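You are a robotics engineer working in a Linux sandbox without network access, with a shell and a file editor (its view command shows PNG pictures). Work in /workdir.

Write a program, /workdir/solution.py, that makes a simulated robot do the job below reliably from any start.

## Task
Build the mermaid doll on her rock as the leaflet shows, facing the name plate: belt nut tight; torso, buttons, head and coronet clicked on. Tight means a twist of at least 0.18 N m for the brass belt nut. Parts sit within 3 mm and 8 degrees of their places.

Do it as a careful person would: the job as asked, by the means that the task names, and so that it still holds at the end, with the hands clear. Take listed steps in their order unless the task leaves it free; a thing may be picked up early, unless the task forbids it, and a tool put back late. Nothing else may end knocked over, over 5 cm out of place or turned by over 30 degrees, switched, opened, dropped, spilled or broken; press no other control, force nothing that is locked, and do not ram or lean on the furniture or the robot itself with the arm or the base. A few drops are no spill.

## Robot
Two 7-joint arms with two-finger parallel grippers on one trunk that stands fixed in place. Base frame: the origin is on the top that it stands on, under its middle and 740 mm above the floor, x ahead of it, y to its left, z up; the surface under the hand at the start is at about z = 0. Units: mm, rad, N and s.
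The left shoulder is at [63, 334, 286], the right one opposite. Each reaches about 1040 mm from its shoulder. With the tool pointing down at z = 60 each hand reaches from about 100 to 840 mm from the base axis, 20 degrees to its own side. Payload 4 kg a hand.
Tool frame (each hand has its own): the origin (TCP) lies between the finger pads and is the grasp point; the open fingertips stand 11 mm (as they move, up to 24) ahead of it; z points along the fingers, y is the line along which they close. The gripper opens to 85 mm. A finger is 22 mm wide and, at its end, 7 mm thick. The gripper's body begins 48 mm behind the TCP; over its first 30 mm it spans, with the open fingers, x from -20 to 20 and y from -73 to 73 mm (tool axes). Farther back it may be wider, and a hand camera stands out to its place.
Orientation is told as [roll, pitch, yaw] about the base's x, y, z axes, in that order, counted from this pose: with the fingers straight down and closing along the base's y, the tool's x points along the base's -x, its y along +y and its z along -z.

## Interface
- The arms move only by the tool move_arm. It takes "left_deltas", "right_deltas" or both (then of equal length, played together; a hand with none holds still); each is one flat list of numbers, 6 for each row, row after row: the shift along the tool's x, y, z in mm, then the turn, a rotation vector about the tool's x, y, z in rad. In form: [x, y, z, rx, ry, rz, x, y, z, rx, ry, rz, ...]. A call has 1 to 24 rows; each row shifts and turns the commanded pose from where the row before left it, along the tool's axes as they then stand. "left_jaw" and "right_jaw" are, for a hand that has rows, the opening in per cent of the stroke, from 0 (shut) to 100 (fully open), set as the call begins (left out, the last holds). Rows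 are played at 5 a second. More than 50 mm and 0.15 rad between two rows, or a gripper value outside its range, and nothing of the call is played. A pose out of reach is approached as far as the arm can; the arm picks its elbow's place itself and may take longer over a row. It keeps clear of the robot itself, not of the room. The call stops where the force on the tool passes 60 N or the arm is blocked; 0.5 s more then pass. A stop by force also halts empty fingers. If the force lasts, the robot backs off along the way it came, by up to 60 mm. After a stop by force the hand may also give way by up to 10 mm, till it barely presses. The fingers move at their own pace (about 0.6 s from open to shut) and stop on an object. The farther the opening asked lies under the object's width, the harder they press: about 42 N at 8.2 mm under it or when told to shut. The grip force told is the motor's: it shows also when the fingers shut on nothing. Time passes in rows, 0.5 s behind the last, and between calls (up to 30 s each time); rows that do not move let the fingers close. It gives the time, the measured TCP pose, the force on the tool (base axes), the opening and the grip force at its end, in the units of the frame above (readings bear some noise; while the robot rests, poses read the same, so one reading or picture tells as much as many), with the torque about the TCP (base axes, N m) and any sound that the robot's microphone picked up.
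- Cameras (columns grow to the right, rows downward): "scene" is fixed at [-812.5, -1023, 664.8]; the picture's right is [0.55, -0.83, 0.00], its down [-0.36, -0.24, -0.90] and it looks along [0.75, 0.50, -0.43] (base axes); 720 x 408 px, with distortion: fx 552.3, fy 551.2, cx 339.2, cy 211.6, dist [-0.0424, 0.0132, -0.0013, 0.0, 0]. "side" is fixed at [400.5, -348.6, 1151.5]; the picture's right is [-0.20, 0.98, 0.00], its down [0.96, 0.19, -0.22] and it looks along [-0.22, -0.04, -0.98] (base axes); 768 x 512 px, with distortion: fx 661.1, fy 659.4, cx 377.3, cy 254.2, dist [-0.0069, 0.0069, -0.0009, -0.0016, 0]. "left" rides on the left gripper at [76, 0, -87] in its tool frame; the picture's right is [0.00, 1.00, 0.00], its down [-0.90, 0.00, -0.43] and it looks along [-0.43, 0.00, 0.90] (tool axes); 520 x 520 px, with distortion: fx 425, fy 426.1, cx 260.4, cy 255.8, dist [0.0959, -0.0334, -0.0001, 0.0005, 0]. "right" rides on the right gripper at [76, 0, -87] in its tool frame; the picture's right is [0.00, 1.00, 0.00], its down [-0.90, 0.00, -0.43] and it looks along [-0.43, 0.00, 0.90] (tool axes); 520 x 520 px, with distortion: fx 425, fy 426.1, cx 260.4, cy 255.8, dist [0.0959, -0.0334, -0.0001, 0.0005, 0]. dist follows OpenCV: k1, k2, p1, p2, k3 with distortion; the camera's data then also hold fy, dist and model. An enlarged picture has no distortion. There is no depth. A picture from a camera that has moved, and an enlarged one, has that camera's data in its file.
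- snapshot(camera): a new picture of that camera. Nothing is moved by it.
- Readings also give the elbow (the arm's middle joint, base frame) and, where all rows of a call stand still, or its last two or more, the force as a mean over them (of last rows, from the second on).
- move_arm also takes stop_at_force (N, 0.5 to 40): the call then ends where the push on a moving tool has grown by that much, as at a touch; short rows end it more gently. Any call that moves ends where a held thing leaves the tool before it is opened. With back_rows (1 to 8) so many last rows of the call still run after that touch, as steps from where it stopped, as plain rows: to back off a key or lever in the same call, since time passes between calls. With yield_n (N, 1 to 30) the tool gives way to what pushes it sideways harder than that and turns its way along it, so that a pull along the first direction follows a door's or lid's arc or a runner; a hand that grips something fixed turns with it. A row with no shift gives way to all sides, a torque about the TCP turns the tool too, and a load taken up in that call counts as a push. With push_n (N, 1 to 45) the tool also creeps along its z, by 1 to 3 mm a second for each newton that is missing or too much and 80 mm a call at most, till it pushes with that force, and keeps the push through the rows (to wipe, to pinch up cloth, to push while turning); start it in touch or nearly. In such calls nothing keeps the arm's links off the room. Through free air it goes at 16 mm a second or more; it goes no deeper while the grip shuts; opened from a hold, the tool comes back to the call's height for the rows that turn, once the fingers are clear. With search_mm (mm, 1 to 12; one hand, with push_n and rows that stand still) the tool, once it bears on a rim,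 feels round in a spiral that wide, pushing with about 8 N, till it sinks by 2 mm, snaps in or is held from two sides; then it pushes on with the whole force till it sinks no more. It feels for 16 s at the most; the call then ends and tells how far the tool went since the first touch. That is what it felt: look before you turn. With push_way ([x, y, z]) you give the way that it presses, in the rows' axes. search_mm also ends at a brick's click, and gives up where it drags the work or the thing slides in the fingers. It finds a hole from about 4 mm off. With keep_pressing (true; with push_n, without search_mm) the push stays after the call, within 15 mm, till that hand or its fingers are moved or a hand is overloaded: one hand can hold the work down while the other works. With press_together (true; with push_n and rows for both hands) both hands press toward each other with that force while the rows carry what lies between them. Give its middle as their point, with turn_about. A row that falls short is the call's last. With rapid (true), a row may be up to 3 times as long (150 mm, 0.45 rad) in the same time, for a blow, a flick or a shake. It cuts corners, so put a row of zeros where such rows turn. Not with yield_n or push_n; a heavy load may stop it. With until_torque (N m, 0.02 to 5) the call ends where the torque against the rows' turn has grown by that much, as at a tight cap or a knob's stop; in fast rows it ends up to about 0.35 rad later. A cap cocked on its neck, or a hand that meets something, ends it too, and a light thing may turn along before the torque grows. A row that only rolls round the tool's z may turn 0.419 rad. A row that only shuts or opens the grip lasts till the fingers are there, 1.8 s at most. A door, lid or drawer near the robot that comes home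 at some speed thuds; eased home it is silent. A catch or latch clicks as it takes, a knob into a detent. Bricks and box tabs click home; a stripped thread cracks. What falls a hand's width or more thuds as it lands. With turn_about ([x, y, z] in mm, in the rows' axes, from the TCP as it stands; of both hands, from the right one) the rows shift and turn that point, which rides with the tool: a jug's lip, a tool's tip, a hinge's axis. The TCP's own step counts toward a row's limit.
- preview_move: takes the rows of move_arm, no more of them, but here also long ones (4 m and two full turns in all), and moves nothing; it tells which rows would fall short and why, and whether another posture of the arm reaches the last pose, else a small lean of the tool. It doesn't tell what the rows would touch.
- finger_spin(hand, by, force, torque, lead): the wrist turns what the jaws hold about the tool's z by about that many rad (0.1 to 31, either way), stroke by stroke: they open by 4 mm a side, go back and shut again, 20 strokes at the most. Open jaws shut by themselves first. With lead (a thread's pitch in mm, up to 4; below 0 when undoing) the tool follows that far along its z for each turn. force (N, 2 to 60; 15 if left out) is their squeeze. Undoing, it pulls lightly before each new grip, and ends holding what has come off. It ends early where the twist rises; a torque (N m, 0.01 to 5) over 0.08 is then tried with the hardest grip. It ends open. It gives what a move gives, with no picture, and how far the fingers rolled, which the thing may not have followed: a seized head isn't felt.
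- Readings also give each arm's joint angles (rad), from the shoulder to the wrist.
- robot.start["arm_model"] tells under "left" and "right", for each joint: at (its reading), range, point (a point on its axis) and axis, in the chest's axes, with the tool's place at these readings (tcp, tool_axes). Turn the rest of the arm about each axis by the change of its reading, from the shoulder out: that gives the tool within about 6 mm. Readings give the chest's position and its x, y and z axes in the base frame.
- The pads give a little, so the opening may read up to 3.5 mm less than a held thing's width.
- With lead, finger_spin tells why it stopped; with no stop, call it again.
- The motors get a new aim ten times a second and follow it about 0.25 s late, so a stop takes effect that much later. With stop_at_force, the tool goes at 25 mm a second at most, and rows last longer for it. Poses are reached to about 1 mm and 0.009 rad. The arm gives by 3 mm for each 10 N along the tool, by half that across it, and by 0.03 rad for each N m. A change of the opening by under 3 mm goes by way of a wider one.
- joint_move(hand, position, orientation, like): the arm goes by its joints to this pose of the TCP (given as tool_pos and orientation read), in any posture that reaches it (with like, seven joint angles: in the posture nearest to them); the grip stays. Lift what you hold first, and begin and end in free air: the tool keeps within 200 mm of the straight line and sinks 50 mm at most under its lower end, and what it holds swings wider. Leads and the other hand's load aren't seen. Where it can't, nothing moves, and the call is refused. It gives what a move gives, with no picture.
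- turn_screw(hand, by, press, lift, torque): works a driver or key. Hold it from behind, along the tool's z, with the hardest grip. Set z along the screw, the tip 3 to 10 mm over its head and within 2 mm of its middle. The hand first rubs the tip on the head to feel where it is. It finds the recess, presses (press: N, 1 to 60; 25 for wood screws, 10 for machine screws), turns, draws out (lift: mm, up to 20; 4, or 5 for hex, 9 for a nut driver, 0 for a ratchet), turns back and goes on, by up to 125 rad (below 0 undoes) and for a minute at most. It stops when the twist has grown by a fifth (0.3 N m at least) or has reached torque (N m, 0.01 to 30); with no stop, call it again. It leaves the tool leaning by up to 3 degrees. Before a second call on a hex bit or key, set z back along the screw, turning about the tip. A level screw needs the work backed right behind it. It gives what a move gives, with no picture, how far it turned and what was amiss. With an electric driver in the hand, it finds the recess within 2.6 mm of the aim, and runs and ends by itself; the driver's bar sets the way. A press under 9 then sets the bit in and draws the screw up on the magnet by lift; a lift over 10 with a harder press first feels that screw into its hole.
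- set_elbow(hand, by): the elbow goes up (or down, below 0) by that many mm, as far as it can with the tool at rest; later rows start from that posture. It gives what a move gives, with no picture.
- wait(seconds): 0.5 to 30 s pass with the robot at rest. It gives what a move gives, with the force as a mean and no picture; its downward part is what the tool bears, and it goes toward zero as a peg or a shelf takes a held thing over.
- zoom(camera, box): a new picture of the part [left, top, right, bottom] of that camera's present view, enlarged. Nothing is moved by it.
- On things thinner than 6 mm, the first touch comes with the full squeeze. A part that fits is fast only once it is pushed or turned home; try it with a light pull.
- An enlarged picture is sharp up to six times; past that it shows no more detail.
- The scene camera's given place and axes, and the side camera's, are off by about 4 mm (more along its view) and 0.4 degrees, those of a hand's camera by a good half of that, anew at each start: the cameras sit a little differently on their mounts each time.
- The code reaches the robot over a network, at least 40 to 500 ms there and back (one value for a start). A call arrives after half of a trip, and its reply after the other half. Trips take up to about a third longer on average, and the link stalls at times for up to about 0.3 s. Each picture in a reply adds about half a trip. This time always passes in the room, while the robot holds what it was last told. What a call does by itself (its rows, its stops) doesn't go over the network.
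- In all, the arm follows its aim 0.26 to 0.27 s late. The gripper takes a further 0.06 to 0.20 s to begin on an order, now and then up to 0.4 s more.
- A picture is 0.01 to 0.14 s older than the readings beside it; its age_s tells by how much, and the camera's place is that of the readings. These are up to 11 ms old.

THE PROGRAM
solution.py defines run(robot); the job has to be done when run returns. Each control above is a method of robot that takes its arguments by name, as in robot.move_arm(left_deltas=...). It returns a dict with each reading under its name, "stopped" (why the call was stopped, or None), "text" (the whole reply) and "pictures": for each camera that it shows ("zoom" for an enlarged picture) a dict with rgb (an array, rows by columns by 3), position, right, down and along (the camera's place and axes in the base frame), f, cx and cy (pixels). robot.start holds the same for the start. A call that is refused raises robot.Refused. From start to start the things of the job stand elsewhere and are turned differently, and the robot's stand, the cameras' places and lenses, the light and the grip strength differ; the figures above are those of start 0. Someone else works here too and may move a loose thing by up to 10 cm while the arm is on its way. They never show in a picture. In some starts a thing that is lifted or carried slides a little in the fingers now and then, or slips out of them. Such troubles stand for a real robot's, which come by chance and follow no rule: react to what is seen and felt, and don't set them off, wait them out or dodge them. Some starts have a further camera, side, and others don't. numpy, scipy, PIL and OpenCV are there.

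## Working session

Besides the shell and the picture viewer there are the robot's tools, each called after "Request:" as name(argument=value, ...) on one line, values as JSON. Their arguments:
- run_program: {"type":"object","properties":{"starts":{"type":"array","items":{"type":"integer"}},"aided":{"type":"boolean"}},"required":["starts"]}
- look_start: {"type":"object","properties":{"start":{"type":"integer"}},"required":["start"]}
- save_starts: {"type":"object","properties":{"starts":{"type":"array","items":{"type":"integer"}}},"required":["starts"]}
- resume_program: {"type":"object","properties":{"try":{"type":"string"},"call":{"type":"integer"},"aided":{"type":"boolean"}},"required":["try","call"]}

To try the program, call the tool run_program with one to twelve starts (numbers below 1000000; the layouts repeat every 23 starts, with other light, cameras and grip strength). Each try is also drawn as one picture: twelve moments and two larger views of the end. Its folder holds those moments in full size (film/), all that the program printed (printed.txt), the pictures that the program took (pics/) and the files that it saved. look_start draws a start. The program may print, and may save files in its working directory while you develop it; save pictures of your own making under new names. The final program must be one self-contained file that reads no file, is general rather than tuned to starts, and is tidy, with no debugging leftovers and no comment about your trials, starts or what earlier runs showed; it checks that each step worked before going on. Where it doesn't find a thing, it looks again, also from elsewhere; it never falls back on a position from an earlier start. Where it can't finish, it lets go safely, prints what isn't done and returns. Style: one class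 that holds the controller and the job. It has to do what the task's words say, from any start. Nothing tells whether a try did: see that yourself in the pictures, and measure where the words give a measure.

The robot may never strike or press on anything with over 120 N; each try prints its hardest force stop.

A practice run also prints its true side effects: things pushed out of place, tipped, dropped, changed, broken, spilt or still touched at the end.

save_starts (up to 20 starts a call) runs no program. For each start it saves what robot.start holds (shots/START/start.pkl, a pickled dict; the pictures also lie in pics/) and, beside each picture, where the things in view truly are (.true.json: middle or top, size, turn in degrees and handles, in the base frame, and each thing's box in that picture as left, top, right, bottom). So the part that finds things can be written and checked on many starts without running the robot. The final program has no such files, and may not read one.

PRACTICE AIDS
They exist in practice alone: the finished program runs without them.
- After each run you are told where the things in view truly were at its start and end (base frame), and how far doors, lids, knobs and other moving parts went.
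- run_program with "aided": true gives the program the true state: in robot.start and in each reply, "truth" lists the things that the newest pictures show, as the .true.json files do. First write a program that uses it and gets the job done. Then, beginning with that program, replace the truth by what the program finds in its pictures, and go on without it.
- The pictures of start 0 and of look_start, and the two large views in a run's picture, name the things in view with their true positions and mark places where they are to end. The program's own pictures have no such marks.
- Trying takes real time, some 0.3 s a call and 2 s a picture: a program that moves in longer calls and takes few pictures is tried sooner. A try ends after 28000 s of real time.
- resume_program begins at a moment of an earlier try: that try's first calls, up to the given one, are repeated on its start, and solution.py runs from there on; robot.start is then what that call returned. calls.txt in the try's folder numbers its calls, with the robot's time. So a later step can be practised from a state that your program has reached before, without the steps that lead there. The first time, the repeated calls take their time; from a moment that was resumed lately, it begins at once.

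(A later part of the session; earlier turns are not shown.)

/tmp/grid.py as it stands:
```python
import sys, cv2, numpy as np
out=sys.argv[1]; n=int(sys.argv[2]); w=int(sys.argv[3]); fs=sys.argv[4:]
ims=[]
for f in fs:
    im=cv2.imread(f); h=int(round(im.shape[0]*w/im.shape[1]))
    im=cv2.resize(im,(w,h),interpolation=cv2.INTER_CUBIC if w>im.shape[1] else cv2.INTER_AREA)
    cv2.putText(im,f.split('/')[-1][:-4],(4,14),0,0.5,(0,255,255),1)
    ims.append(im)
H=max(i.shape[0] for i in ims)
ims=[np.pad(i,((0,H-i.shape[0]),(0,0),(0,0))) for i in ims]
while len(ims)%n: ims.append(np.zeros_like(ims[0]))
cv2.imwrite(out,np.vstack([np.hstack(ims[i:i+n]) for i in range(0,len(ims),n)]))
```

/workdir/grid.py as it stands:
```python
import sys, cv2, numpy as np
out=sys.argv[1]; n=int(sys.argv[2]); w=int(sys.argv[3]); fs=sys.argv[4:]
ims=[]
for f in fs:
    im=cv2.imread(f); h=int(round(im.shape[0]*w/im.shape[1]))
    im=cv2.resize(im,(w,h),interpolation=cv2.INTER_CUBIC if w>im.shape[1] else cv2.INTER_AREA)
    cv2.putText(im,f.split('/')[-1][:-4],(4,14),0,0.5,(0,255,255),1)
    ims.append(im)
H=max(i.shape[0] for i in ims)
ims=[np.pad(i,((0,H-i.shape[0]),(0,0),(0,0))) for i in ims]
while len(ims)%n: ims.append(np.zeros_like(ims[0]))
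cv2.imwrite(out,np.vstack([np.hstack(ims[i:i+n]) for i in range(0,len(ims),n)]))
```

```bash
cd /workdir; cat tools/exp.py; cat solution.py; cat dev.py; cat tools/layouts.py
```

```text
import sys; sys.path.insert(0,'/workdir'); sys.path.insert(0,'/workdir/tools')
from mer import *
import pickle,os
np.set_printoptions(precision=1,suppress=True,linewidth=200)
class Exp(MermaidBuilder):
    def known(s):
        out=pickle.load(open('/workdir/tools/models.pkl','rb'))
        N=dict(urchin='urchin',star='starfish',weed='seaweed',coral='coral',fin='fin',purple='purple tail section',blue='blue tail section',teal='teal tail section',green='green tail section',frill='frill',nut='nut',rock='rock')
        s.poses={N[k]:out[k][1] for k in N}; s.poses['tray']=s.frame(243.6,-131.3,0,-111)
        for n,p in ON_TRAY.items(): s.poses[n]=s.poses['tray']@s.frame(*p)
        s.calibrated=set(HANDS); s.n=0
    def call(s,control,**a):
        r=super().call(control,**a); s.n+=1; return r
    def log(s,h,tag,ref=None,r=None):
        T=s.tool(h); e=(T[:3,3]-ref[:3,3]) if ref is not None else T[:3,3]
        extra='' if r is None else ' '.join(f'{k}={str(v)[:200 if k!="stopped" else 110]}' for k,v in r.items() if v and not k.startswith(('left','right','chest','stopped in')) and k not in('text','time','pictures','truth'))
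        extra=extra.replace('the force on the tool changed by as much as was asked','FORCE').split('; the commanded')[0]+' '.join(str(v) for k,v in (r or {}).items() if 'first touch' in k)
        if 'near' in tag or tag in ('lifted','hover','down'): return
        print(f"[{s.n}] {s.readings['time']:.0f}s {tag} d={e} F={s.force(h)} M={s.readings[h+'_torque']} w={s.opening(h):.1f} g={s.readings[h+'_grasp_force']} {extra}",flush=True)
    def pic(s,h,name,box=None):
        p=s.call('snapshot',camera=h)['pictures'][h] if box is None else s.call('zoom',camera=h,box=box)['pictures']['zoom']
        d=dict(p); d['tool']=s.tool(h); d['opening']=s.opening(h); d['hand']=h; d['poses']=dict(s.poses); d['load']=s.load[h]
        pickle.dump(d,open(name.replace(' ','_')+'.pkl','wb')); cv2.imwrite(name.replace(' ','_')+'.png',p['rgb'][...,::-1])
    def zat(s,h,name,X,size):
        C=s.tool(h)@CAMERA; p=s.carry(np.linalg.inv(C),X); uv=p[:2]/p[2]*425+[260.4,255.8]; w=np.clip(425*size/2/p[2],43,259); u,v=np.clip(uv,w+.01,519.9-w)
        s.pic(h,name,[float(u-w),float(v-w),float(u+w),float(v+w)])
    def xpick(s,name,h,grip):
        P=PARTS[name]; T=s.poses[name]@grip; mid=s.carry(s.poses[name],s.clouds[name].mean(0)); size=np.ptp(s.clouds[name],axis=0).max()+30
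        s.travel(h,s.shifted(T,UP*70),P.width+12); s.zat(h,name+'_a',mid,size)
        s.move(h,s.shifted(T,UP*15),rest=1); s.log(h,name+' near',s.shifted(T,UP*15)); s.settle(h,s.shifted(T,UP*15)); r=s.move(h,T,step=4,stop_at_force=8); s.log(h,'down',T,r)
        r=s.move(h,opening=0,rest=1); s.log(h,'shut',T,r)
        s.load[h]=(name,np.linalg.inv(s.tool(h))@s.poses[name]); s.zat(h,name+'_b',mid,size)
        held=s.load[h][1]; r=s.move(h,s.shifted(T,UP*20),step=8); r=s.move(h,s.shifted(T,UP*80)); s.log(h,'lifted',None,r)
        mid_=s.carry(held,[0,0,P.grip[1]]); held=s.shifted(held,[0,-mid_[1],0]); s.load[h]=(name,held)
    def xhover(s,name,h,end,off=(0,0,0)):
        P=PARTS[name]; T=s.shifted(end@np.linalg.inv(s.load[h][1]),off); size=np.ptp(s.clouds[name],axis=0).max()+30
        s.travel(h,s.shifted(T,UP*(P.peg+45))); s.zat(h,name+'_c',end[:3,3]+UP*(P.peg+35),size+25)
        H=s.shifted(T,UP*(P.peg+4)); s.move(h,H,rest=1); s.log(h,'hover',H); s.settle(h,H); s.log(h,'settled',H); s.zat(h,name+'_d',end[:3,3]+UP*(P.peg+10),size); return T
    def xlower(s,name,h,T,fall=0):
        P=PARTS[name]; way=(-UP@T[:3,:3]).tolist()
        for k in range(5):
            left=s.tool(h)[2,3]-T[2,3]
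            r=s.move(h,s.shifted(T,UP*(fall-1.5)),step=2 if left-fall<25 or left>P.peg-30 else 5,stop_at_force=8); s.log(h,'lower',T,r)
            if s.tool(h)[2,3]-T[2,3]<fall+(4 if P.click else 2) or name=='nut' and s.tool(h)[2,3]-T[2,3]<9: break
            r=s.move(h,rest=2,push_n=8,search_mm=4,push_way=way); s.log(h,'search',T,r)
            T=T.copy(); T[:2,3]=s.tool(h)[:2,3]
            if s.tool(h)[2,3]-T[2,3]<fall+2: break
        if P.click:
            for f in (10,20,30,40):
                r=s.move(h,rest=4,push_n=f,push_way=way); s.log(h,'press%d'%f,T,r)
                if 'click' in r['text']: break
            z=s.tool(h); r=s.move(h,s.shifted(z,UP*1.5),step=1,rest=2); s.log(h,'pull',T,r); s.move(h,z)
    def xdrop(s,name,h,end):
        P=PARTS[name]; r=s.move(h,opening=P.width+9,rest=1); s.log(h,'open',None,r); s.load[h]=None; s.poses[name]=end
        z=s.tool(h); s.move(h,s.shifted(z,UP*max(70,end[2,3]+P.peg+40-z[2,3]))); s.zat(h,name+'_e',s.carry(end,s.clouds[name].mean(0)),np.ptp(s.clouds[name],axis=0).max()+45)
    def whole(s,name,hands,tilts,fall=0,off=(0,0,0),drop=True):
        P=PARTS[name]; c=s.choices(name,s.shifted(s.seat(name),UP*fall),P.peg-fall,hands,tilts); cost,h,grip,end=c[0]; end=s.shifted(end,-UP*fall)
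        print('==',name,h,'%.1f tilt %.0f'%(cost,np.degrees(np.arcsin(-grip[2,0]))))
        s.park('left' if h=='right' else 'right')
        s.xpick(name,h,grip); T=s.xhover(name,h,end,off); s.save(name+'_hover'); s.xlower(name,h,T,fall)
        if drop: s.xdrop(name,h,end)
        s.save(name)
    def save(s,tag): pickle.dump((s.poses,s.load,s.n,s.aim),open(f'state_{tag}.pkl'.replace(' ','_'),'wb')); print('STATE',tag,s.n)
    def restore(s,run,tag):
        s.poses,s.load,s.n,s.aim=pickle.load(open(f'/workdir/runs/{run}/state_{tag}.pkl'.replace(' ','_'),'rb'))
import sys; sys.path.insert(0,'/workdir/tools')
from exp import *
def run(robot):
    s=Exp(robot); s.known(); L=('left',); R=('right',)
    for name in list(PARTS)[11:]:
        try: s.whole(name,L,(0,-12,12))
        except Setback as e: print('SETBACK',e); break
    s.travel('left',s.frame(200,150,330,200)@s.frame(pitch=-35)@POINTING_DOWN); s.pic('left','end')
import sys; sys.path.insert(0,'/workdir')
from lib import *
import mer
from mer import *
M=MermaidBuilder.__new__(MermaidBuilder)
HE=np.array([1.2,-4.0,-1.2,-2.2e-3,-0.5e-3,-2.5e-3]); W=np.array([150,135,118.])
def sview(n,run='009_start1',he=HE):
    d=pickle.load(open(f'/workdir/runs/{run}/{n}.pkl','rb')); v=M.make_view(d,M.camera_pose(d)@M.twist(he),W); v['raw']=d['rgb']; v['given']=M.camera_pose(d); v['name']=n; return v
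def overlay(v,things,size=400,others=(),crop=None):
    im=np.clip(v['rgb']*170,0,255).astype(np.uint8)[...,::-1].copy(); o=np.zeros(2)
    if crop is not None:
        c,r=crop; o=c-r; k=size/(2*r); im=cv2.warpAffine(im,np.array([[k,0,-k*o[0]],[0,k,-k*o[1]]]),(size,size),flags=cv2.INTER_CUBIC)
    else: k=size/im.shape[1]; im=cv2.resize(im,None,fx=k,fy=k,interpolation=cv2.INTER_AREA); o=o+0.5/k-0.5
    for i,(p,T) in enumerate(things):
        for u in M.outline(v,p,T,[t for j,t in enumerate(things) if j!=i]+list(others))['pixels']:
            cv2.circle(im,tuple(np.round((u-o)*k*16).astype(int)),12,(0,255,0),-1,cv2.LINE_AA,4)
    cv2.putText(im,v.get('name',''),(3,12),0,0.45,(0,255,255),1)
    return im
def sheet(ims,n,out='/tmp/g.png'):
    ims=list(ims)
    while len(ims)%n: ims.append(np.zeros_like(ims[0]))
    cv2.imwrite(out,np.vstack([np.hstack(ims[i:i+n]) for i in range(0,len(ims),n)]))
import sys; sys.path.insert(0,'/workdir')
from mer import *
import glob,json,pickle
NAMES={'white sea urchin':'urchin','orange starfish':'starfish','felt seaweed':'seaweed','red coral':'coral','pink tail fin':'fin','yellow hip frill':'frill','brass belt nut':'nut','display rock':'rock','red yarn wig':'wig','doll torso':'torso','pearl necklace':'necklace','right doll arm':'right arm','left doll arm':'left arm'}
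class Fake:
    start={h+k:[0.,0,0] for h in HANDS for k in ('_tool_pos','_orientation')}
    class Refused(Exception): pass
def truth_of(s):
    T={}
    for f in glob.glob(f'/workdir/shots/{s%23}/**/*.true.json',recursive=True):
        d=json.load(open(f)); d=d if isinstance(d,list) else d.get('things',d)
        for t in d: T[t['name']]=t
    return list(T.values())
def poses_from(M,truth):
    P={}
    for t in truth:
        n=NAMES.get(t['name'],t['name'])
        if n not in M.clouds: continue
        pts=np.vstack([p['points'] for p in M.shapes[n]]); mid=(pts.min(0)+pts.max(0))/2
        if n=='rock': mid=np.array([0,0,88.])
        F=M.frame(*t['centre'],t['yaw'])@M.frame(*-mid)
        if abs(F[2,3])<2: F[2,3]=0
        P[n]=F
    return P
def layout(M,s):
    P=poses_from(M,truth_of(s))
    P['tray']=P['necklace']@M.frame(*-np.array(ON_TRAY['necklace'])); P['tray'][2,3]=0
    for n,p in ON_TRAY.items(): P[n]=P['tray']@M.frame(*p)
    return P
if __name__=='__main__':
    import time
    M=MermaidBuilder(Fake); M.calibrated=set(HANDS); print({k:len(v) for k,v in M.clouds.items()})
    for s in map(int,sys.argv[1:]):
        M.poses=layout(M,s); t0=time.time(); row=[]
        for n,p in PARTS.items():
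            if n not in M.poses: row.append(n+' ?'); M.poses[n]=M.seat(n); continue
            goal=M.seat(n); c=M.choices(n,goal,p.peg)
            if c:
                cost,h,g,e=c[0]; tl=np.degrees(np.arcsin(-g[2,0])); row.append(f"{n.replace('right ','r').replace('left ','l')[:4]}:{h[0]}{tl:.0f}/{cost:.0f}")
            else: row.append(n.upper()+'!!')
            M.poses[n]=goal
        print(s,' '.join(row),'%.0fs'%(time.time()-t0),flush=True)
```

```bash
cd /workdir; ls -la --time-style=full-iso runs/014_start1 | head -50; ls -la --time-style=full-iso runs/014_start24 | head -12; cat runs/014_start1/printed.txt | cut -c1-260 | head -120
```

```text
total 24556
drwxr-xr-x  4 agent agent    4096 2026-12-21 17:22:24.150097289 +0000 .
drwxr-xr-x 15 agent agent    4096 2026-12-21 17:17:14.890086631 +0000 ..
-rw-r--r--  1 agent agent    2153 1970-01-01 00:00:00.000000000 +0000 calls.txt
-rw-r--r--  1 agent agent  815885 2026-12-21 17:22:11.603128806 +0000 end.pkl
-rw-r--r--  1 agent agent  335079 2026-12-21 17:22:11.626096858 +0000 end.png
drwxr-xr-x  2 agent agent    4096 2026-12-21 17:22:24.118097288 +0000 film
-rw-r--r--  1 agent agent 1358708 1970-01-01 00:00:00.000000000 +0000 film.png
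-rw-r--r--  1 agent agent  815777 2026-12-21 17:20:03.718641736 +0000 left_arm_a.pkl
-rw-r--r--  1 agent agent  268548 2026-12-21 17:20:03.746092451 +0000 left_arm_a.png
-rw-r--r--  1 agent agent  815940 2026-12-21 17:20:13.114092773 +0000 left_arm_b.pkl
-rw-r--r--  1 agent agent  290731 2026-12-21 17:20:13.142092774 +0000 left_arm_b.png
-rw-r--r--  1 agent agent  815940 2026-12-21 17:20:28.526093305 +0000 left_arm_c.pkl
-rw-r--r--  1 agent agent  328242 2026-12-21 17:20:28.550093305 +0000 left_arm_c.png
-rw-r--r--  1 agent agent  815940 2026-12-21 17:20:35.522093546 +0000 left_arm_d.pkl
-rw-r--r--  1 agent agent  333166 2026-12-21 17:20:35.554093547 +0000 left_arm_d.png
-rw-r--r--  1 agent agent  815777 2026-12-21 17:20:43.064101889 +0000 left_arm_e.pkl
-rw-r--r--  1 agent agent  305655 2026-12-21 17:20:43.086093806 +0000 left_arm_e.png
drwxr-xr-x  2 agent agent    4096 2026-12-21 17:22:11.578818247 +0000 pics
-rw-r--r--  1 agent agent    3973 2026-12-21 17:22:02.554096545 +0000 printed.txt
-rw-r--r--  1 agent agent  815777 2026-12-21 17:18:34.762089384 +0000 right_arm_a.pkl
-rw-r--r--  1 agent agent  265879 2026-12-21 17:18:34.786089385 +0000 right_arm_a.png
-rw-r--r--  1 agent agent  815940 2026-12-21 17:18:43.096865375 +0000 right_arm_b.pkl
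-rw-r--r--  1 agent agent  272396 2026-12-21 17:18:43.118089672 +0000 right_arm_b.png
-rw-r--r--  1 agent agent  815940 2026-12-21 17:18:58.236871129 +0000 right_arm_c.pkl
-rw-r--r--  1 agent agent  331757 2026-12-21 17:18:58.274090194 +0000 right_arm_c.png
-rw-r--r--  1 agent agent  815940 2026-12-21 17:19:03.042090358 +0000 right_arm_d.pkl
-rw-r--r--  1 agent agent  333223 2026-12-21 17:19:03.066090359 +0000 right_arm_d.png
-rw-r--r--  1 agent agent  815777 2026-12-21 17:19:59.932565255 +0000 right_arm_e.pkl
-rw-r--r--  1 agent agent  313313 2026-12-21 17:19:59.958092320 +0000 right_arm_e.png
-rw-r--r--  1 agent agent  815777 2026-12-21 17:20:55.021116430 +0000 right_button_a.pkl
-rw-r--r--  1 agent agent  243894 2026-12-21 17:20:55.046094219 +0000 right_button_a.png
-rw-r--r--  1 agent agent  815940 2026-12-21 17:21:02.356921054 +0000 right_button_b.pkl
-rw-r--r--  1 agent agent  267148 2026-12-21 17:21:02.382094471 +0000 right_button_b.png
-rw-r--r--  1 agent agent  815940 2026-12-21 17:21:12.641115555 +0000 right_button_c.pkl
-rw-r--r--  1 agent agent  350235 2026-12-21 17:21:12.662094826 +0000 right_button_c.png
-rw-r--r--  1 agent agent  815940 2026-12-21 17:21:22.171446624 +0000 right_button_d.pkl
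-rw-r--r--  1 agent agent  308267 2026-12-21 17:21:22.190095154 +0000 right_button_d.png
-rw-r--r--  1 agent agent  815777 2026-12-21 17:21:57.724595410 +0000 right_button_e.pkl
-rw-r--r--  1 agent agent  318020 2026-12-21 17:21:57.762096380 +0000 right_button_e.png
-rw-r--r--  1 agent agent     366 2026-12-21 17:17:14.427190748 +0000 solution.py
-rw-r--r--  1 agent agent    4313 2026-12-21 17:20:43.088954452 +0000 state_left_arm.pkl
-rw-r--r--  1 agent agent    4476 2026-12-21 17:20:35.554747782 +0000 state_left_arm_hover.pkl
-rw-r--r--  1 agent agent    4313 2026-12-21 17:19:59.961411952 +0000 state_right_arm.pkl
-rw-r--r--  1 agent agent    4476 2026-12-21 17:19:03.069188391 +0000 state_right_arm_hover.pkl
-rw-r--r--  1 agent agent    4313 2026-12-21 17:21:57.766096380 +0000 state_right_button.pkl
-rw-r--r--  1 agent agent    4476 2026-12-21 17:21:22.194597581 +0000 state_right_button_hover.pkl
-rw-r--r--  1 agent agent    4313 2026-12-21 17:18:21.788796098 +0000 state_torso.pkl
-rw-r--r--  1 agent agent    4476 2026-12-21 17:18:00.633453881 +0000 state_torso_hover.pkl
-rw-r--r--  1 agent agent  815777 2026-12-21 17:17:37.270933803 +0000 torso_a.pkl
total 24532
drwxr-xr-x  4 agent agent    4096 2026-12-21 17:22:54.118098322 +0000 .
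drwxr-xr-x 15 agent agent    4096 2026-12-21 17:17:14.890086631 +0000 ..
-rw-r--r--  1 agent agent    2192 1970-01-01 00:00:00.000000000 +0000 calls.txt
-rw-r--r--  1 agent agent  815885 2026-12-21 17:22:40.790097863 +0000 end.pkl
-rw-r--r--  1 agent agent  333767 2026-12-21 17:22:40.818097864 +0000 end.png
drwxr-xr-x  2 agent agent    4096 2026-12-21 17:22:54.078098321 +0000 film
-rw-r--r--  1 agent agent 1406461 1970-01-01 00:00:00.000000000 +0000 film.png
-rw-r--r--  1 agent agent  815777 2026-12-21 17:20:29.710093345 +0000 left_arm_a.pkl
-rw-r--r--  1 agent agent  264746 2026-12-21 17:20:29.734093346 +0000 left_arm_a.png
-rw-r--r--  1 agent agent  815940 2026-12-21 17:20:37.516832157 +0000 left_arm_b.pkl
-rw-r--r--  1 agent agent  283370 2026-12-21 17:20:37.538093615 +0000 left_arm_b.png
== torso left 4.4 tilt -0
[9] 28s shut d=[ 0.7 -0.4 -0.5] F=[0.5 0.  0.4] M=[0.0, 0.0, 0.02] w=28.9 g=38.9 
[15] 36s settled d=[ 0.5 -0.5 -0.1] F=[ 0.8 -0.2  0. ] M=[0.0, -0.02, 0.01] w=28.9 g=38.8 
STATE torso_hover 16
[17] 40s lower d=[-0.3 -0.1  1.1] F=[-1.4  1.1 -0.5] M=[-0.04, -0.26, 0.05] w=28.9 g=38.8 stopped=stopped in row 13 (left hand): FORCE
[18] 42s press10 d=[-0.2 -0.1  1. ] F=[-3.5  1.6  8.2] M=[-0.21, -0.23, 0.03] w=28.9 g=39.1 
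[19] 44s press20 d=[-0.2 -0.2  0.9] F=[-5.2  7.  20.9] M=[0.11, -0.05, 0.17] w=28.9 g=38.8 
[20] 46s press30 d=[-0.4 -0.2  0.8] F=[-6.8  6.3 30.5] M=[0.0, 0.13, 0.05] w=28.9 g=39.0 
[21] 47s press40 d=[-0.3 -0.2  0.2] F=[-8.4  9.1 40.5] M=[0.34, 0.2, 0.03] w=28.7 g=38.5 
[22] 49s pull d=[-0.3 -0.4 -0.3] F=[-7.9  7.9 35.1] M=[0.12, 0.22, -0.26] w=28.7 g=38.8 
[24] 52s open d=[279.3 100.  214.7] F=[-0.5 -0.1 -0.2] M=[-0.04, -0.01, -0.03] w=38.2 g=0.0 
STATE torso 26
== right arm left 16.2 tilt -0
[35] 76s shut d=[-0.5 -1.4 -0.6] F=[-0.1 -0.6  0.6] M=[-0.02, 0.02, -0.02] w=15.8 g=38.9 
[44] 91s settled d=[-0.  -0.  -0.4] F=[ 0.4  0.9 -0.7] M=[-0.02, 0.01, 0.0] w=15.2 g=38.7 
STATE right arm_hover 45
[46] 94s lower d=[-0.   0.1 15. ] F=[-0.5 -0.1  0.6] M=[0.01, 0.04, 0.01] w=15.2 g=38.5 stopped=stopped in row 6 (left hand): FORCE
[47] 106s search d=[5.6 9.7 8.4] F=[-7.3  0.5  8.6] M=[0.06, 0.15, -0.1] w=15.2 g=38.3 the left tool went since the first touch=[5.7, 9.6, -6.4][5.7, 9.6, -6.4]
[48] 108s lower d=[-2.3  1.4  6.8] F=[-4.1  2.8  0.5] M=[0.08, 0.0, -0.04] w=15.2 g=39.2 stopped=stopped in row 3 (left hand): FORCE
[49] 116s search d=[-1.6  4.   6.5] F=[ 3.6 -2.2 -3.6] M=[0.05, -0.07, 0.06] w=15.2 g=38.8 stopped=stopped in row 2 (left hand): it sank and bears again, or is held from two sides[1.3, 2.4, -0.3]
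[50] 117s lower d=[-0.2  0.2  6.5] F=[ 1.5 -2.2 -0.8] M=[0.03, -0.01, 0.01] w=15.2 g=38.8 stopped=stopped in row 4 (left hand): FORCE
[51] 135s search d=[0.9 1.1 1.7] F=[-5.6 -6.2  9.6] M=[0.1, -0.05, 0.04] w=15.2 g=38.8 the left tool went since the first touch=[1.1, 0.6, -4.8][1.1, 0.6, -4.8]
[52] 137s open d=[288.9 144.2 222.4] F=[-0.3  0.5  0.7] M=[0.01, -0.03, 0.03] w=25.2 g=0.1 
STATE right arm 54
== left arm left 16.2 tilt -0
[62] 151s shut d=[-0.7  0.9 -0. ] F=[ 1.2 -0.3  0.5] M=[0.0, -0.02, 0.0] w=16.0 g=38.8 
[73] 169s settled d=[-0.1 -0.5  0.3] F=[-0.2  0.2  0.1] M=[0.03, -0.02, 0.01] w=16.1 g=38.5 
STATE left arm_hover 74
[75] 173s lower d=[ 0.4  0.8 -1.6] F=[-0.3 -0.4 -0.7] M=[0.02, -0.02, 0.01] w=16.1 g=38.5 
[76] 175s open d=[275.3  71.3 220. ] F=[-0.7 -0.2  0.2] M=[0.0, 0.01, -0.01] w=25.3 g=0.1 
STATE left arm 78
== right button left 9.0 tilt -0
[86] 198s shut d=[ 1.2 -0.9 -0.2] F=[-0.1  0.4 -0.1] M=[-0.01, -0.01, -0.01] w=16.0 g=38.9 
[95] 210s settled d=[-0.2  0.2  0.7] F=[-0.8 -1.1  8.9] M=[-0.06, 0.03, 0.01] w=16.0 g=38.8 
STATE right button_hover 96
[97] 213s lower d=[-0.6  2.1 10.3] F=[ 0.4  0.5 -0.4] M=[0.06, -0.01, 0.02] w=16.0 g=38.8 stopped=stopped in row 4 (left hand): FORCE
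[98] 218s search d=[-1.3  5.2  3.4] F=[0.  0.3 1.3] M=[0.01, 0.02, 0.0] w=16.0 g=38.1 stopped=stopped in row 2 (left hand): it sank and bears again, or is held from two sides[-1.4, 4.0, -7.0]
[99] 219s lower d=[ 0.2 -0.3  3.4] F=[ 0.9 -0.4  1.5] M=[-0.02, 0.0, -0.01] w=16.0 g=39.1 stopped=stopped in row 3 (left hand): FORCE
[100] 221s press10 d=[ 0.3 -0.3  3.1] F=[-1.7  2.2  9.5] M=[-0.02, -0.02, -0.01] w=16.0 g=38.6 
[101] 223s press20 d=[ 0.4 -0.3  3. ] F=[-5.   4.9 22.2] M=[0.02, 0.08, -0.03] w=16.0 g=38.5 
[102] 224s press30 d=[ 0.4 -0.3  2.9] F=[-5.1  5.6 29.1] M=[0.07, 0.15, -0.06] w=16.0 g=38.3 
[103] 226s press40 d=[ 0.7 -0.5  2.8] F=[-7.3  8.8 40.8] M=[0.0, 0.19, -0.03] w=16.0 g=38.9 
[104] 228s pull d=[ 0.8 -0.8  2.8] F=[-5.5  9.2 37.3] M=[0.11, 0.19, -0.05] w=16.0 g=38.4 
[106] 231s open d=[283.7 131.8 239. ] F=[-0.6  0.4  0.5] M=[-0.04, -0.02, 0.04] w=24.9 g=0.1 
STATE right button 108
== left button left 8.5 tilt -0
SETBACK the left hand fell short
```

```bash
cd /workdir; cat runs/014_start24/printed.txt | cut -c1-260 | head -60; R=runs/014_start1; python3 grid.py /tmp/g.png 5 390 $R/torso_{a,b,c,d,e}.png $R/right_arm_{a,b,c,d,e}.png $R/left_arm_{a,b,c,d,e}.png $R/right_button_{a,b,c,d,e}.png
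```

```text
== torso left 4.4 tilt -0
[9] 30s shut d=[0.1 0.4 0.3] F=[-0.9 -0.2 -0.1] M=[0.0, -0.01, 0.01] w=28.7 g=30.6 
[15] 36s settled d=[ 0.4  0.3 -0.3] F=[ 0.7  0.6 -0.8] M=[0.0, 0.01, 0.02] w=28.7 g=31.0 
STATE torso_hover 16
[17] 40s lower d=[-0.2 -0.4  0.9] F=[-1.3 -0.4  0.9] M=[-0.02, -0.19, 0.0] w=28.7 g=30.6 stopped=stopped in row 13 (left hand): FORCE
[18] 41s press10 d=[-0.2 -0.4  0.9] F=[-2.6  0.7  9.2] M=[0.0, -0.06, -0.01] w=28.7 g=31.2 
[19] 43s press20 d=[-0.3 -0.3  0.8] F=[-5.7  3.5 20.3] M=[0.02, -0.08, -0.04] w=28.7 g=30.4 
[20] 44s press30 d=[-0.4 -0.4  0.4] F=[-7.3  4.1 27.1] M=[0.18, 0.26, -0.1] w=28.7 g=31.4 
[21] 46s press40 d=[-0.6 -0.9 -3.6] F=[-7.4  4.1 35.1] M=[0.39, 0.27, -0.04] w=28.4 g=30.6 
[22] 47s pull d=[-0.6 -0.9 -4. ] F=[-7.1  3.4 33.4] M=[0.03, 0.24, -0.11] w=28.4 g=31.0 
[24] 50s open d=[279.  100.1 211.9] F=[ 0.3 -0.1 -0.1] M=[0.02, -0.01, -0.01] w=38.2 g=0.0 
STATE torso 26
== right arm left 16.2 tilt -0
[36] 71s shut d=[-0.3 -0.6  0.1] F=[ 0.6 -0.6  0. ] M=[0.02, -0.01, 0.01] w=15.8 g=31.1 
[45] 85s settled d=[ 0.  -0.2  0.2] F=[0.4 0.6 0.5] M=[-0.01, 0.0, 0.0] w=15.8 g=31.0 
STATE right arm_hover 46
[47] 88s lower d=[-0.1 -0.1  3.3] F=[ 0.2 -0.1  0.7] M=[0.03, 0.05, 0.02] w=15.8 g=31.0 stopped=stopped in row 12 (left hand): FORCE
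[48] 95s search d=[-0.1  1.4  3.6] F=[-1.1 -5.5 -1.3] M=[-0.07, 0.03, -0.01] w=15.8 g=30.5 stopped=stopped in row 2 (left hand): it sank and bears again, or is held from two sides[0.1, 1.4, 0.4]
[49] 96s lower d=[-0.5 -0.6  3.2] F=[-1.4 -3.1  0.4] M=[0.0, 0.0, -0.02] w=15.8 g=30.8 stopped=stopped in row 3 (left hand): FORCE
[50] 113s search d=[-0.6  2.7  3.1] F=[-8.4 -0.4 10.5] M=[0.03, 0.17, -0.02] w=15.8 g=30.9 the left tool went since the first touch=[-0.1, 3.3, 0.1][-0.1, 3.3, 0.1]
[51] 115s lower d=[-1.1 -0.1  3. ] F=[-1.1 -1.1  0.7] M=[-0.03, 0.02, -0.02] w=15.8 g=30.8 stopped=stopped in row 3 (left hand): FORCE
[52] 122s search d=[0.1 2.  3.5] F=[-3.  -4.  -0.9] M=[-0.04, 0.05, -0.02] w=15.8 g=30.7 stopped=stopped in row 2 (left hand): it sank and bears again, or is held from two sides[0.7, 1.9, 0.6]
[53] 124s lower d=[-1.6 -0.9  2.7] F=[-3.2 -3.5 -0.2] M=[-0.05, 0.03, 0.04] w=15.8 g=31.0 stopped=stopped in row 3 (left hand): FORCE
[54] 138s search d=[-3.7  5.5  3.3] F=[-1.6 -8.   6.3] M=[-0.08, 0.03, 0.01] w=15.8 g=31.2 the left tool went since the first touch=[-2.4, 6.3, 0.7][-2.4, 6.3, 0.7]
[55] 140s lower d=[-0.1 -2.3  2.7] F=[-1.6 -1.8  0.5] M=[-0.03, 0.01, 0.0] w=15.8 g=30.6 stopped=stopped in row 3 (left hand): FORCE
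[56] 157s search d=[1.  1.4 3. ] F=[-6.3  4.8  4.2] M=[0.09, 0.09, -0.06] w=15.8 g=30.2 the left tool went since the first touch=[1.0, 3.9, 0.3][1.0, 3.9, 0.3]
[57] 159s open d=[280.7 144.3 223.8] F=[-1.3  0.6  0.1] M=[-0.01, 0.03, -0.02] w=25.4 g=0.0 
STATE right arm 59
== left arm left 16.2 tilt -0
[67] 170s shut d=[ 0.1  0.4 -0.1] F=[-0.7  0.9 -0.3] M=[0.02, 0.04, -0.01] w=16.0 g=31.3 
[76] 182s settled d=[-0.5  0.2  0.2] F=[-0.6 -0.1  1.1] M=[-0.01, 0.02, 0.0] w=16.0 g=31.3 
STATE left arm_hover 77
[78] 186s lower d=[0.1 0.6 6.1] F=[-0.6 -0.4  1.9] M=[0.04, 0.01, 0.01] w=16.0 g=30.8 stopped=stopped in row 12 (left hand): FORCE
[79] 198s search d=[  1.   -5.  -74.1] F=[ 0.   0.7 -0.6] M=[0.01, 0.02, 0.02] w=16.0 g=30.4 the left tool went since the first touch=[0.8, -5.5, -80.0][0.8, -5.5, -80.0]
[80] 199s open d=[275.8  65.7 147. ] F=[ 0.3 -0.3 -0.4] M=[0.02, -0.02, 0.03] w=25.3 g=0.1 
STATE left arm 82
== right button left 9.0 tilt -0
[90] 220s shut d=[-0.   0.   0.7] F=[ 0.8 -0.1 -0.5] M=[0.01, 0.01, -0.02] w=15.9 g=30.9 
[97] 228s settled d=[0.2 0.  0. ] F=[-0.4 -0.5 -0.2] M=[-0.03, -0.03, 0.01] w=15.9 g=30.6 
STATE right button_hover 98
[99] 229s lower d=[ 0.5 -0.1 10.8] F=[0.4 0.  0.6] M=[0.01, 0.02, -0.01] w=15.9 g=30.8 stopped=stopped in row 4 (left hand): FORCE
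[100] 238s search d=[-0.5  3.4  3.7] F=[-0.8 -0.7  0.3] M=[-0.05, -0.03, 0.0] w=15.9 g=30.6 stopped=stopped in row 2 (left hand): it sank and bears again, or is held from two sides[-1.0, 3.5, -7.2]
[101] 240s lower d=[-0.1 -0.1  3.7] F=[-0.3  0.3  2. ] M=[0.01, -0.02, -0.02] w=15.9 g=31.2 stopped=stopped in row 3 (left hand): FORCE
[102] 241s press10 d=[-0.1 -0.1  3.3] F=[-1.9  1.3  9.8] M=[-0.05, 0.08, -0.03] w=15.9 g=30.9 
[103] 242s press20 d=[-0.2  0.1  2.6] F=[-3.2  2.8 20.5] M=[-0.06, 0.21, -0.02] w=15.9 g=30.6 
[104] 244s press30 d=[-0.1  0.1  2.4] F=[-5.5  5.8 28.6] M=[-0.07, 0.41, -0.02] w=15.9 g=30.8 
[105] 245s press40 d=[0.  0.2 2.3] F=[-6.9  9.3 40.7] M=[-0.03, 0.57, -0.01] w=15.9 g=30.8 
[106] 247s pull d=[0.  0.2 2.3] F=[-4.7  6.5 36.3] M=[-0.07, 0.5, -0.03] w=15.9 g=30.1 
[108] 249s open d=[283.3 131.7 239.1] F=[-0.3  0.9 -1.1] M=[0.01, -0.01, 0.01] w=24.7 g=0.0 
STATE right button 110
== left button left 8.5 tilt -0
SETBACK the left hand fell short
```

View /tmp/g.png

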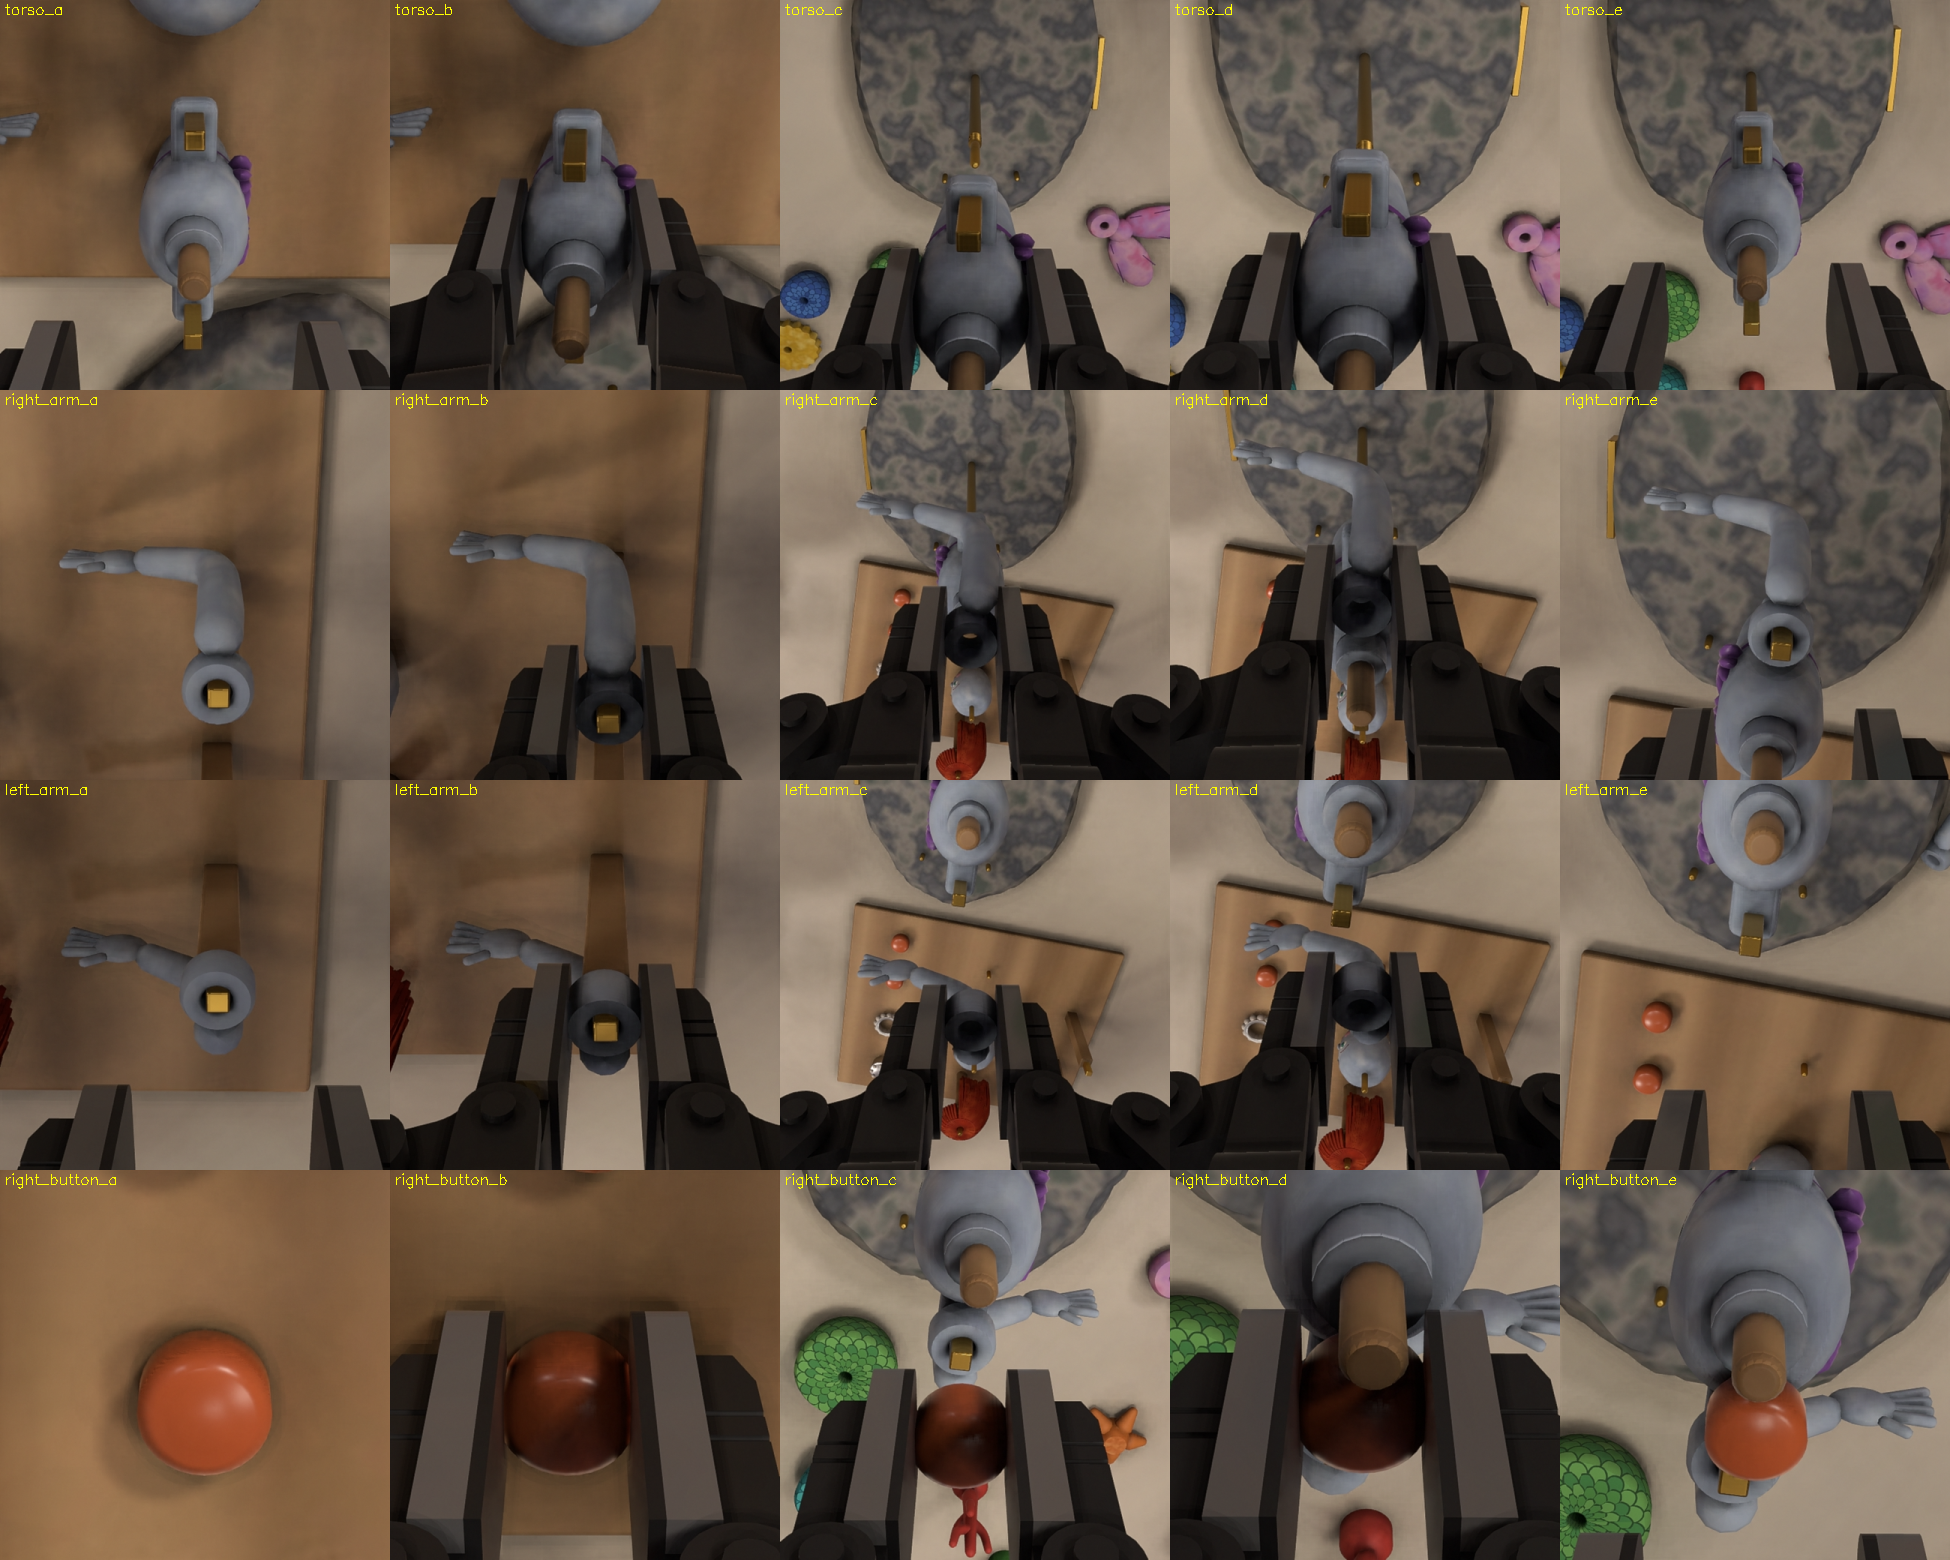

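```bash
cd /workdir; grep -h -o "the commanded.*" runs/*/printed.txt | cut -c1-250 | sort | uniq -c | sort -rn | head -8; head -30 runs/014_start1/calls.txt; ls shots/0 shots/0/pics; python3 grid.py /tmp/g.png 8 240 $(for s in 0 1 2 3 4 5 6 7 8 9 10 11; do ls shots/$s/pics/*left.png shots/$s/pics/*right.png; done)
```

```text
      6 the commanded pose now li
      4 the commanded pose now l
      1 the commanded pose now lies on the row's line, as far along as the tool got left joints allow a turn about the tool's z of=[5.934, -2.443] stopped in row 6 (left hand)=the force on the tool changed by as much as was asked; the commanded pose now lies
      1 the commanded pose now lies on the row's line, as far along as the tool got left joints allow a turn about the tool's z of=[5.585, -3.665] stopped in row 9 (left hand)=the force on the tool changed by as much as was asked; the commanded pose now lies
      1 the commanded pose now lies on the row's line, as far along as the tool got left joints allow a turn about the tool's z of=[5.236, -3.491] stopped in row 11 (left hand)=the force on the tool changed by as much as was asked; the commanded pose now lie
      1 the commanded pose now lies on the row's line, as far along as the tool got left joints allow a turn about the tool's z of=[3.316, -5.061] stopped in row 6 (left hand)=the force on the tool changed by as much as was asked; the commanded pose now lies
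      1 the commanded pose is now th the left tool went since the first touch=[-1.3, -1.0, -57.0]
      1 the commanded pose is now th the left tool went since the first touch=[-0.8, 0.1, -42.5]
1 10.9 s joint_move
2 12.5 s move_arm
3 18.4 s joint_move
4 20.5 s move_arm
5 20.9 s zoom
6 22.7 s move_arm
7 24.0 s move_arm
8 25.8 s move_arm
9 27.7 s move_arm
10 28.1 s zoom
11 29.9 s move_arm
12 31.2 s move_arm
13 34.2 s move_arm
14 34.6 s zoom
15 36.2 s move_arm
16 36.6 s zoom
17 40.4 s move_arm
18 42.1 s move_arm
19 44.0 s move_arm
20 45.7 s move_arm
21 47.4 s move_arm
22 49.1 s move_arm
23 50.3 s move_arm
24 52.4 s move_arm
25 53.8 s move_arm
26 54.2 s zoom
27 55.8 s move_arm
28 66.0 s joint_move
29 68.1 s move_arm
30 68.6 s zoom
shots/0:
pics
start.pkl

shots/0/pics:
000_left.json
000_left.png
000_left.true.json
000_right.json
000_right.png
000_right.true.json
000_scene.json
000_scene.png
000_scene.true.json
000_side.json
000_side.png
000_side.true.json
```

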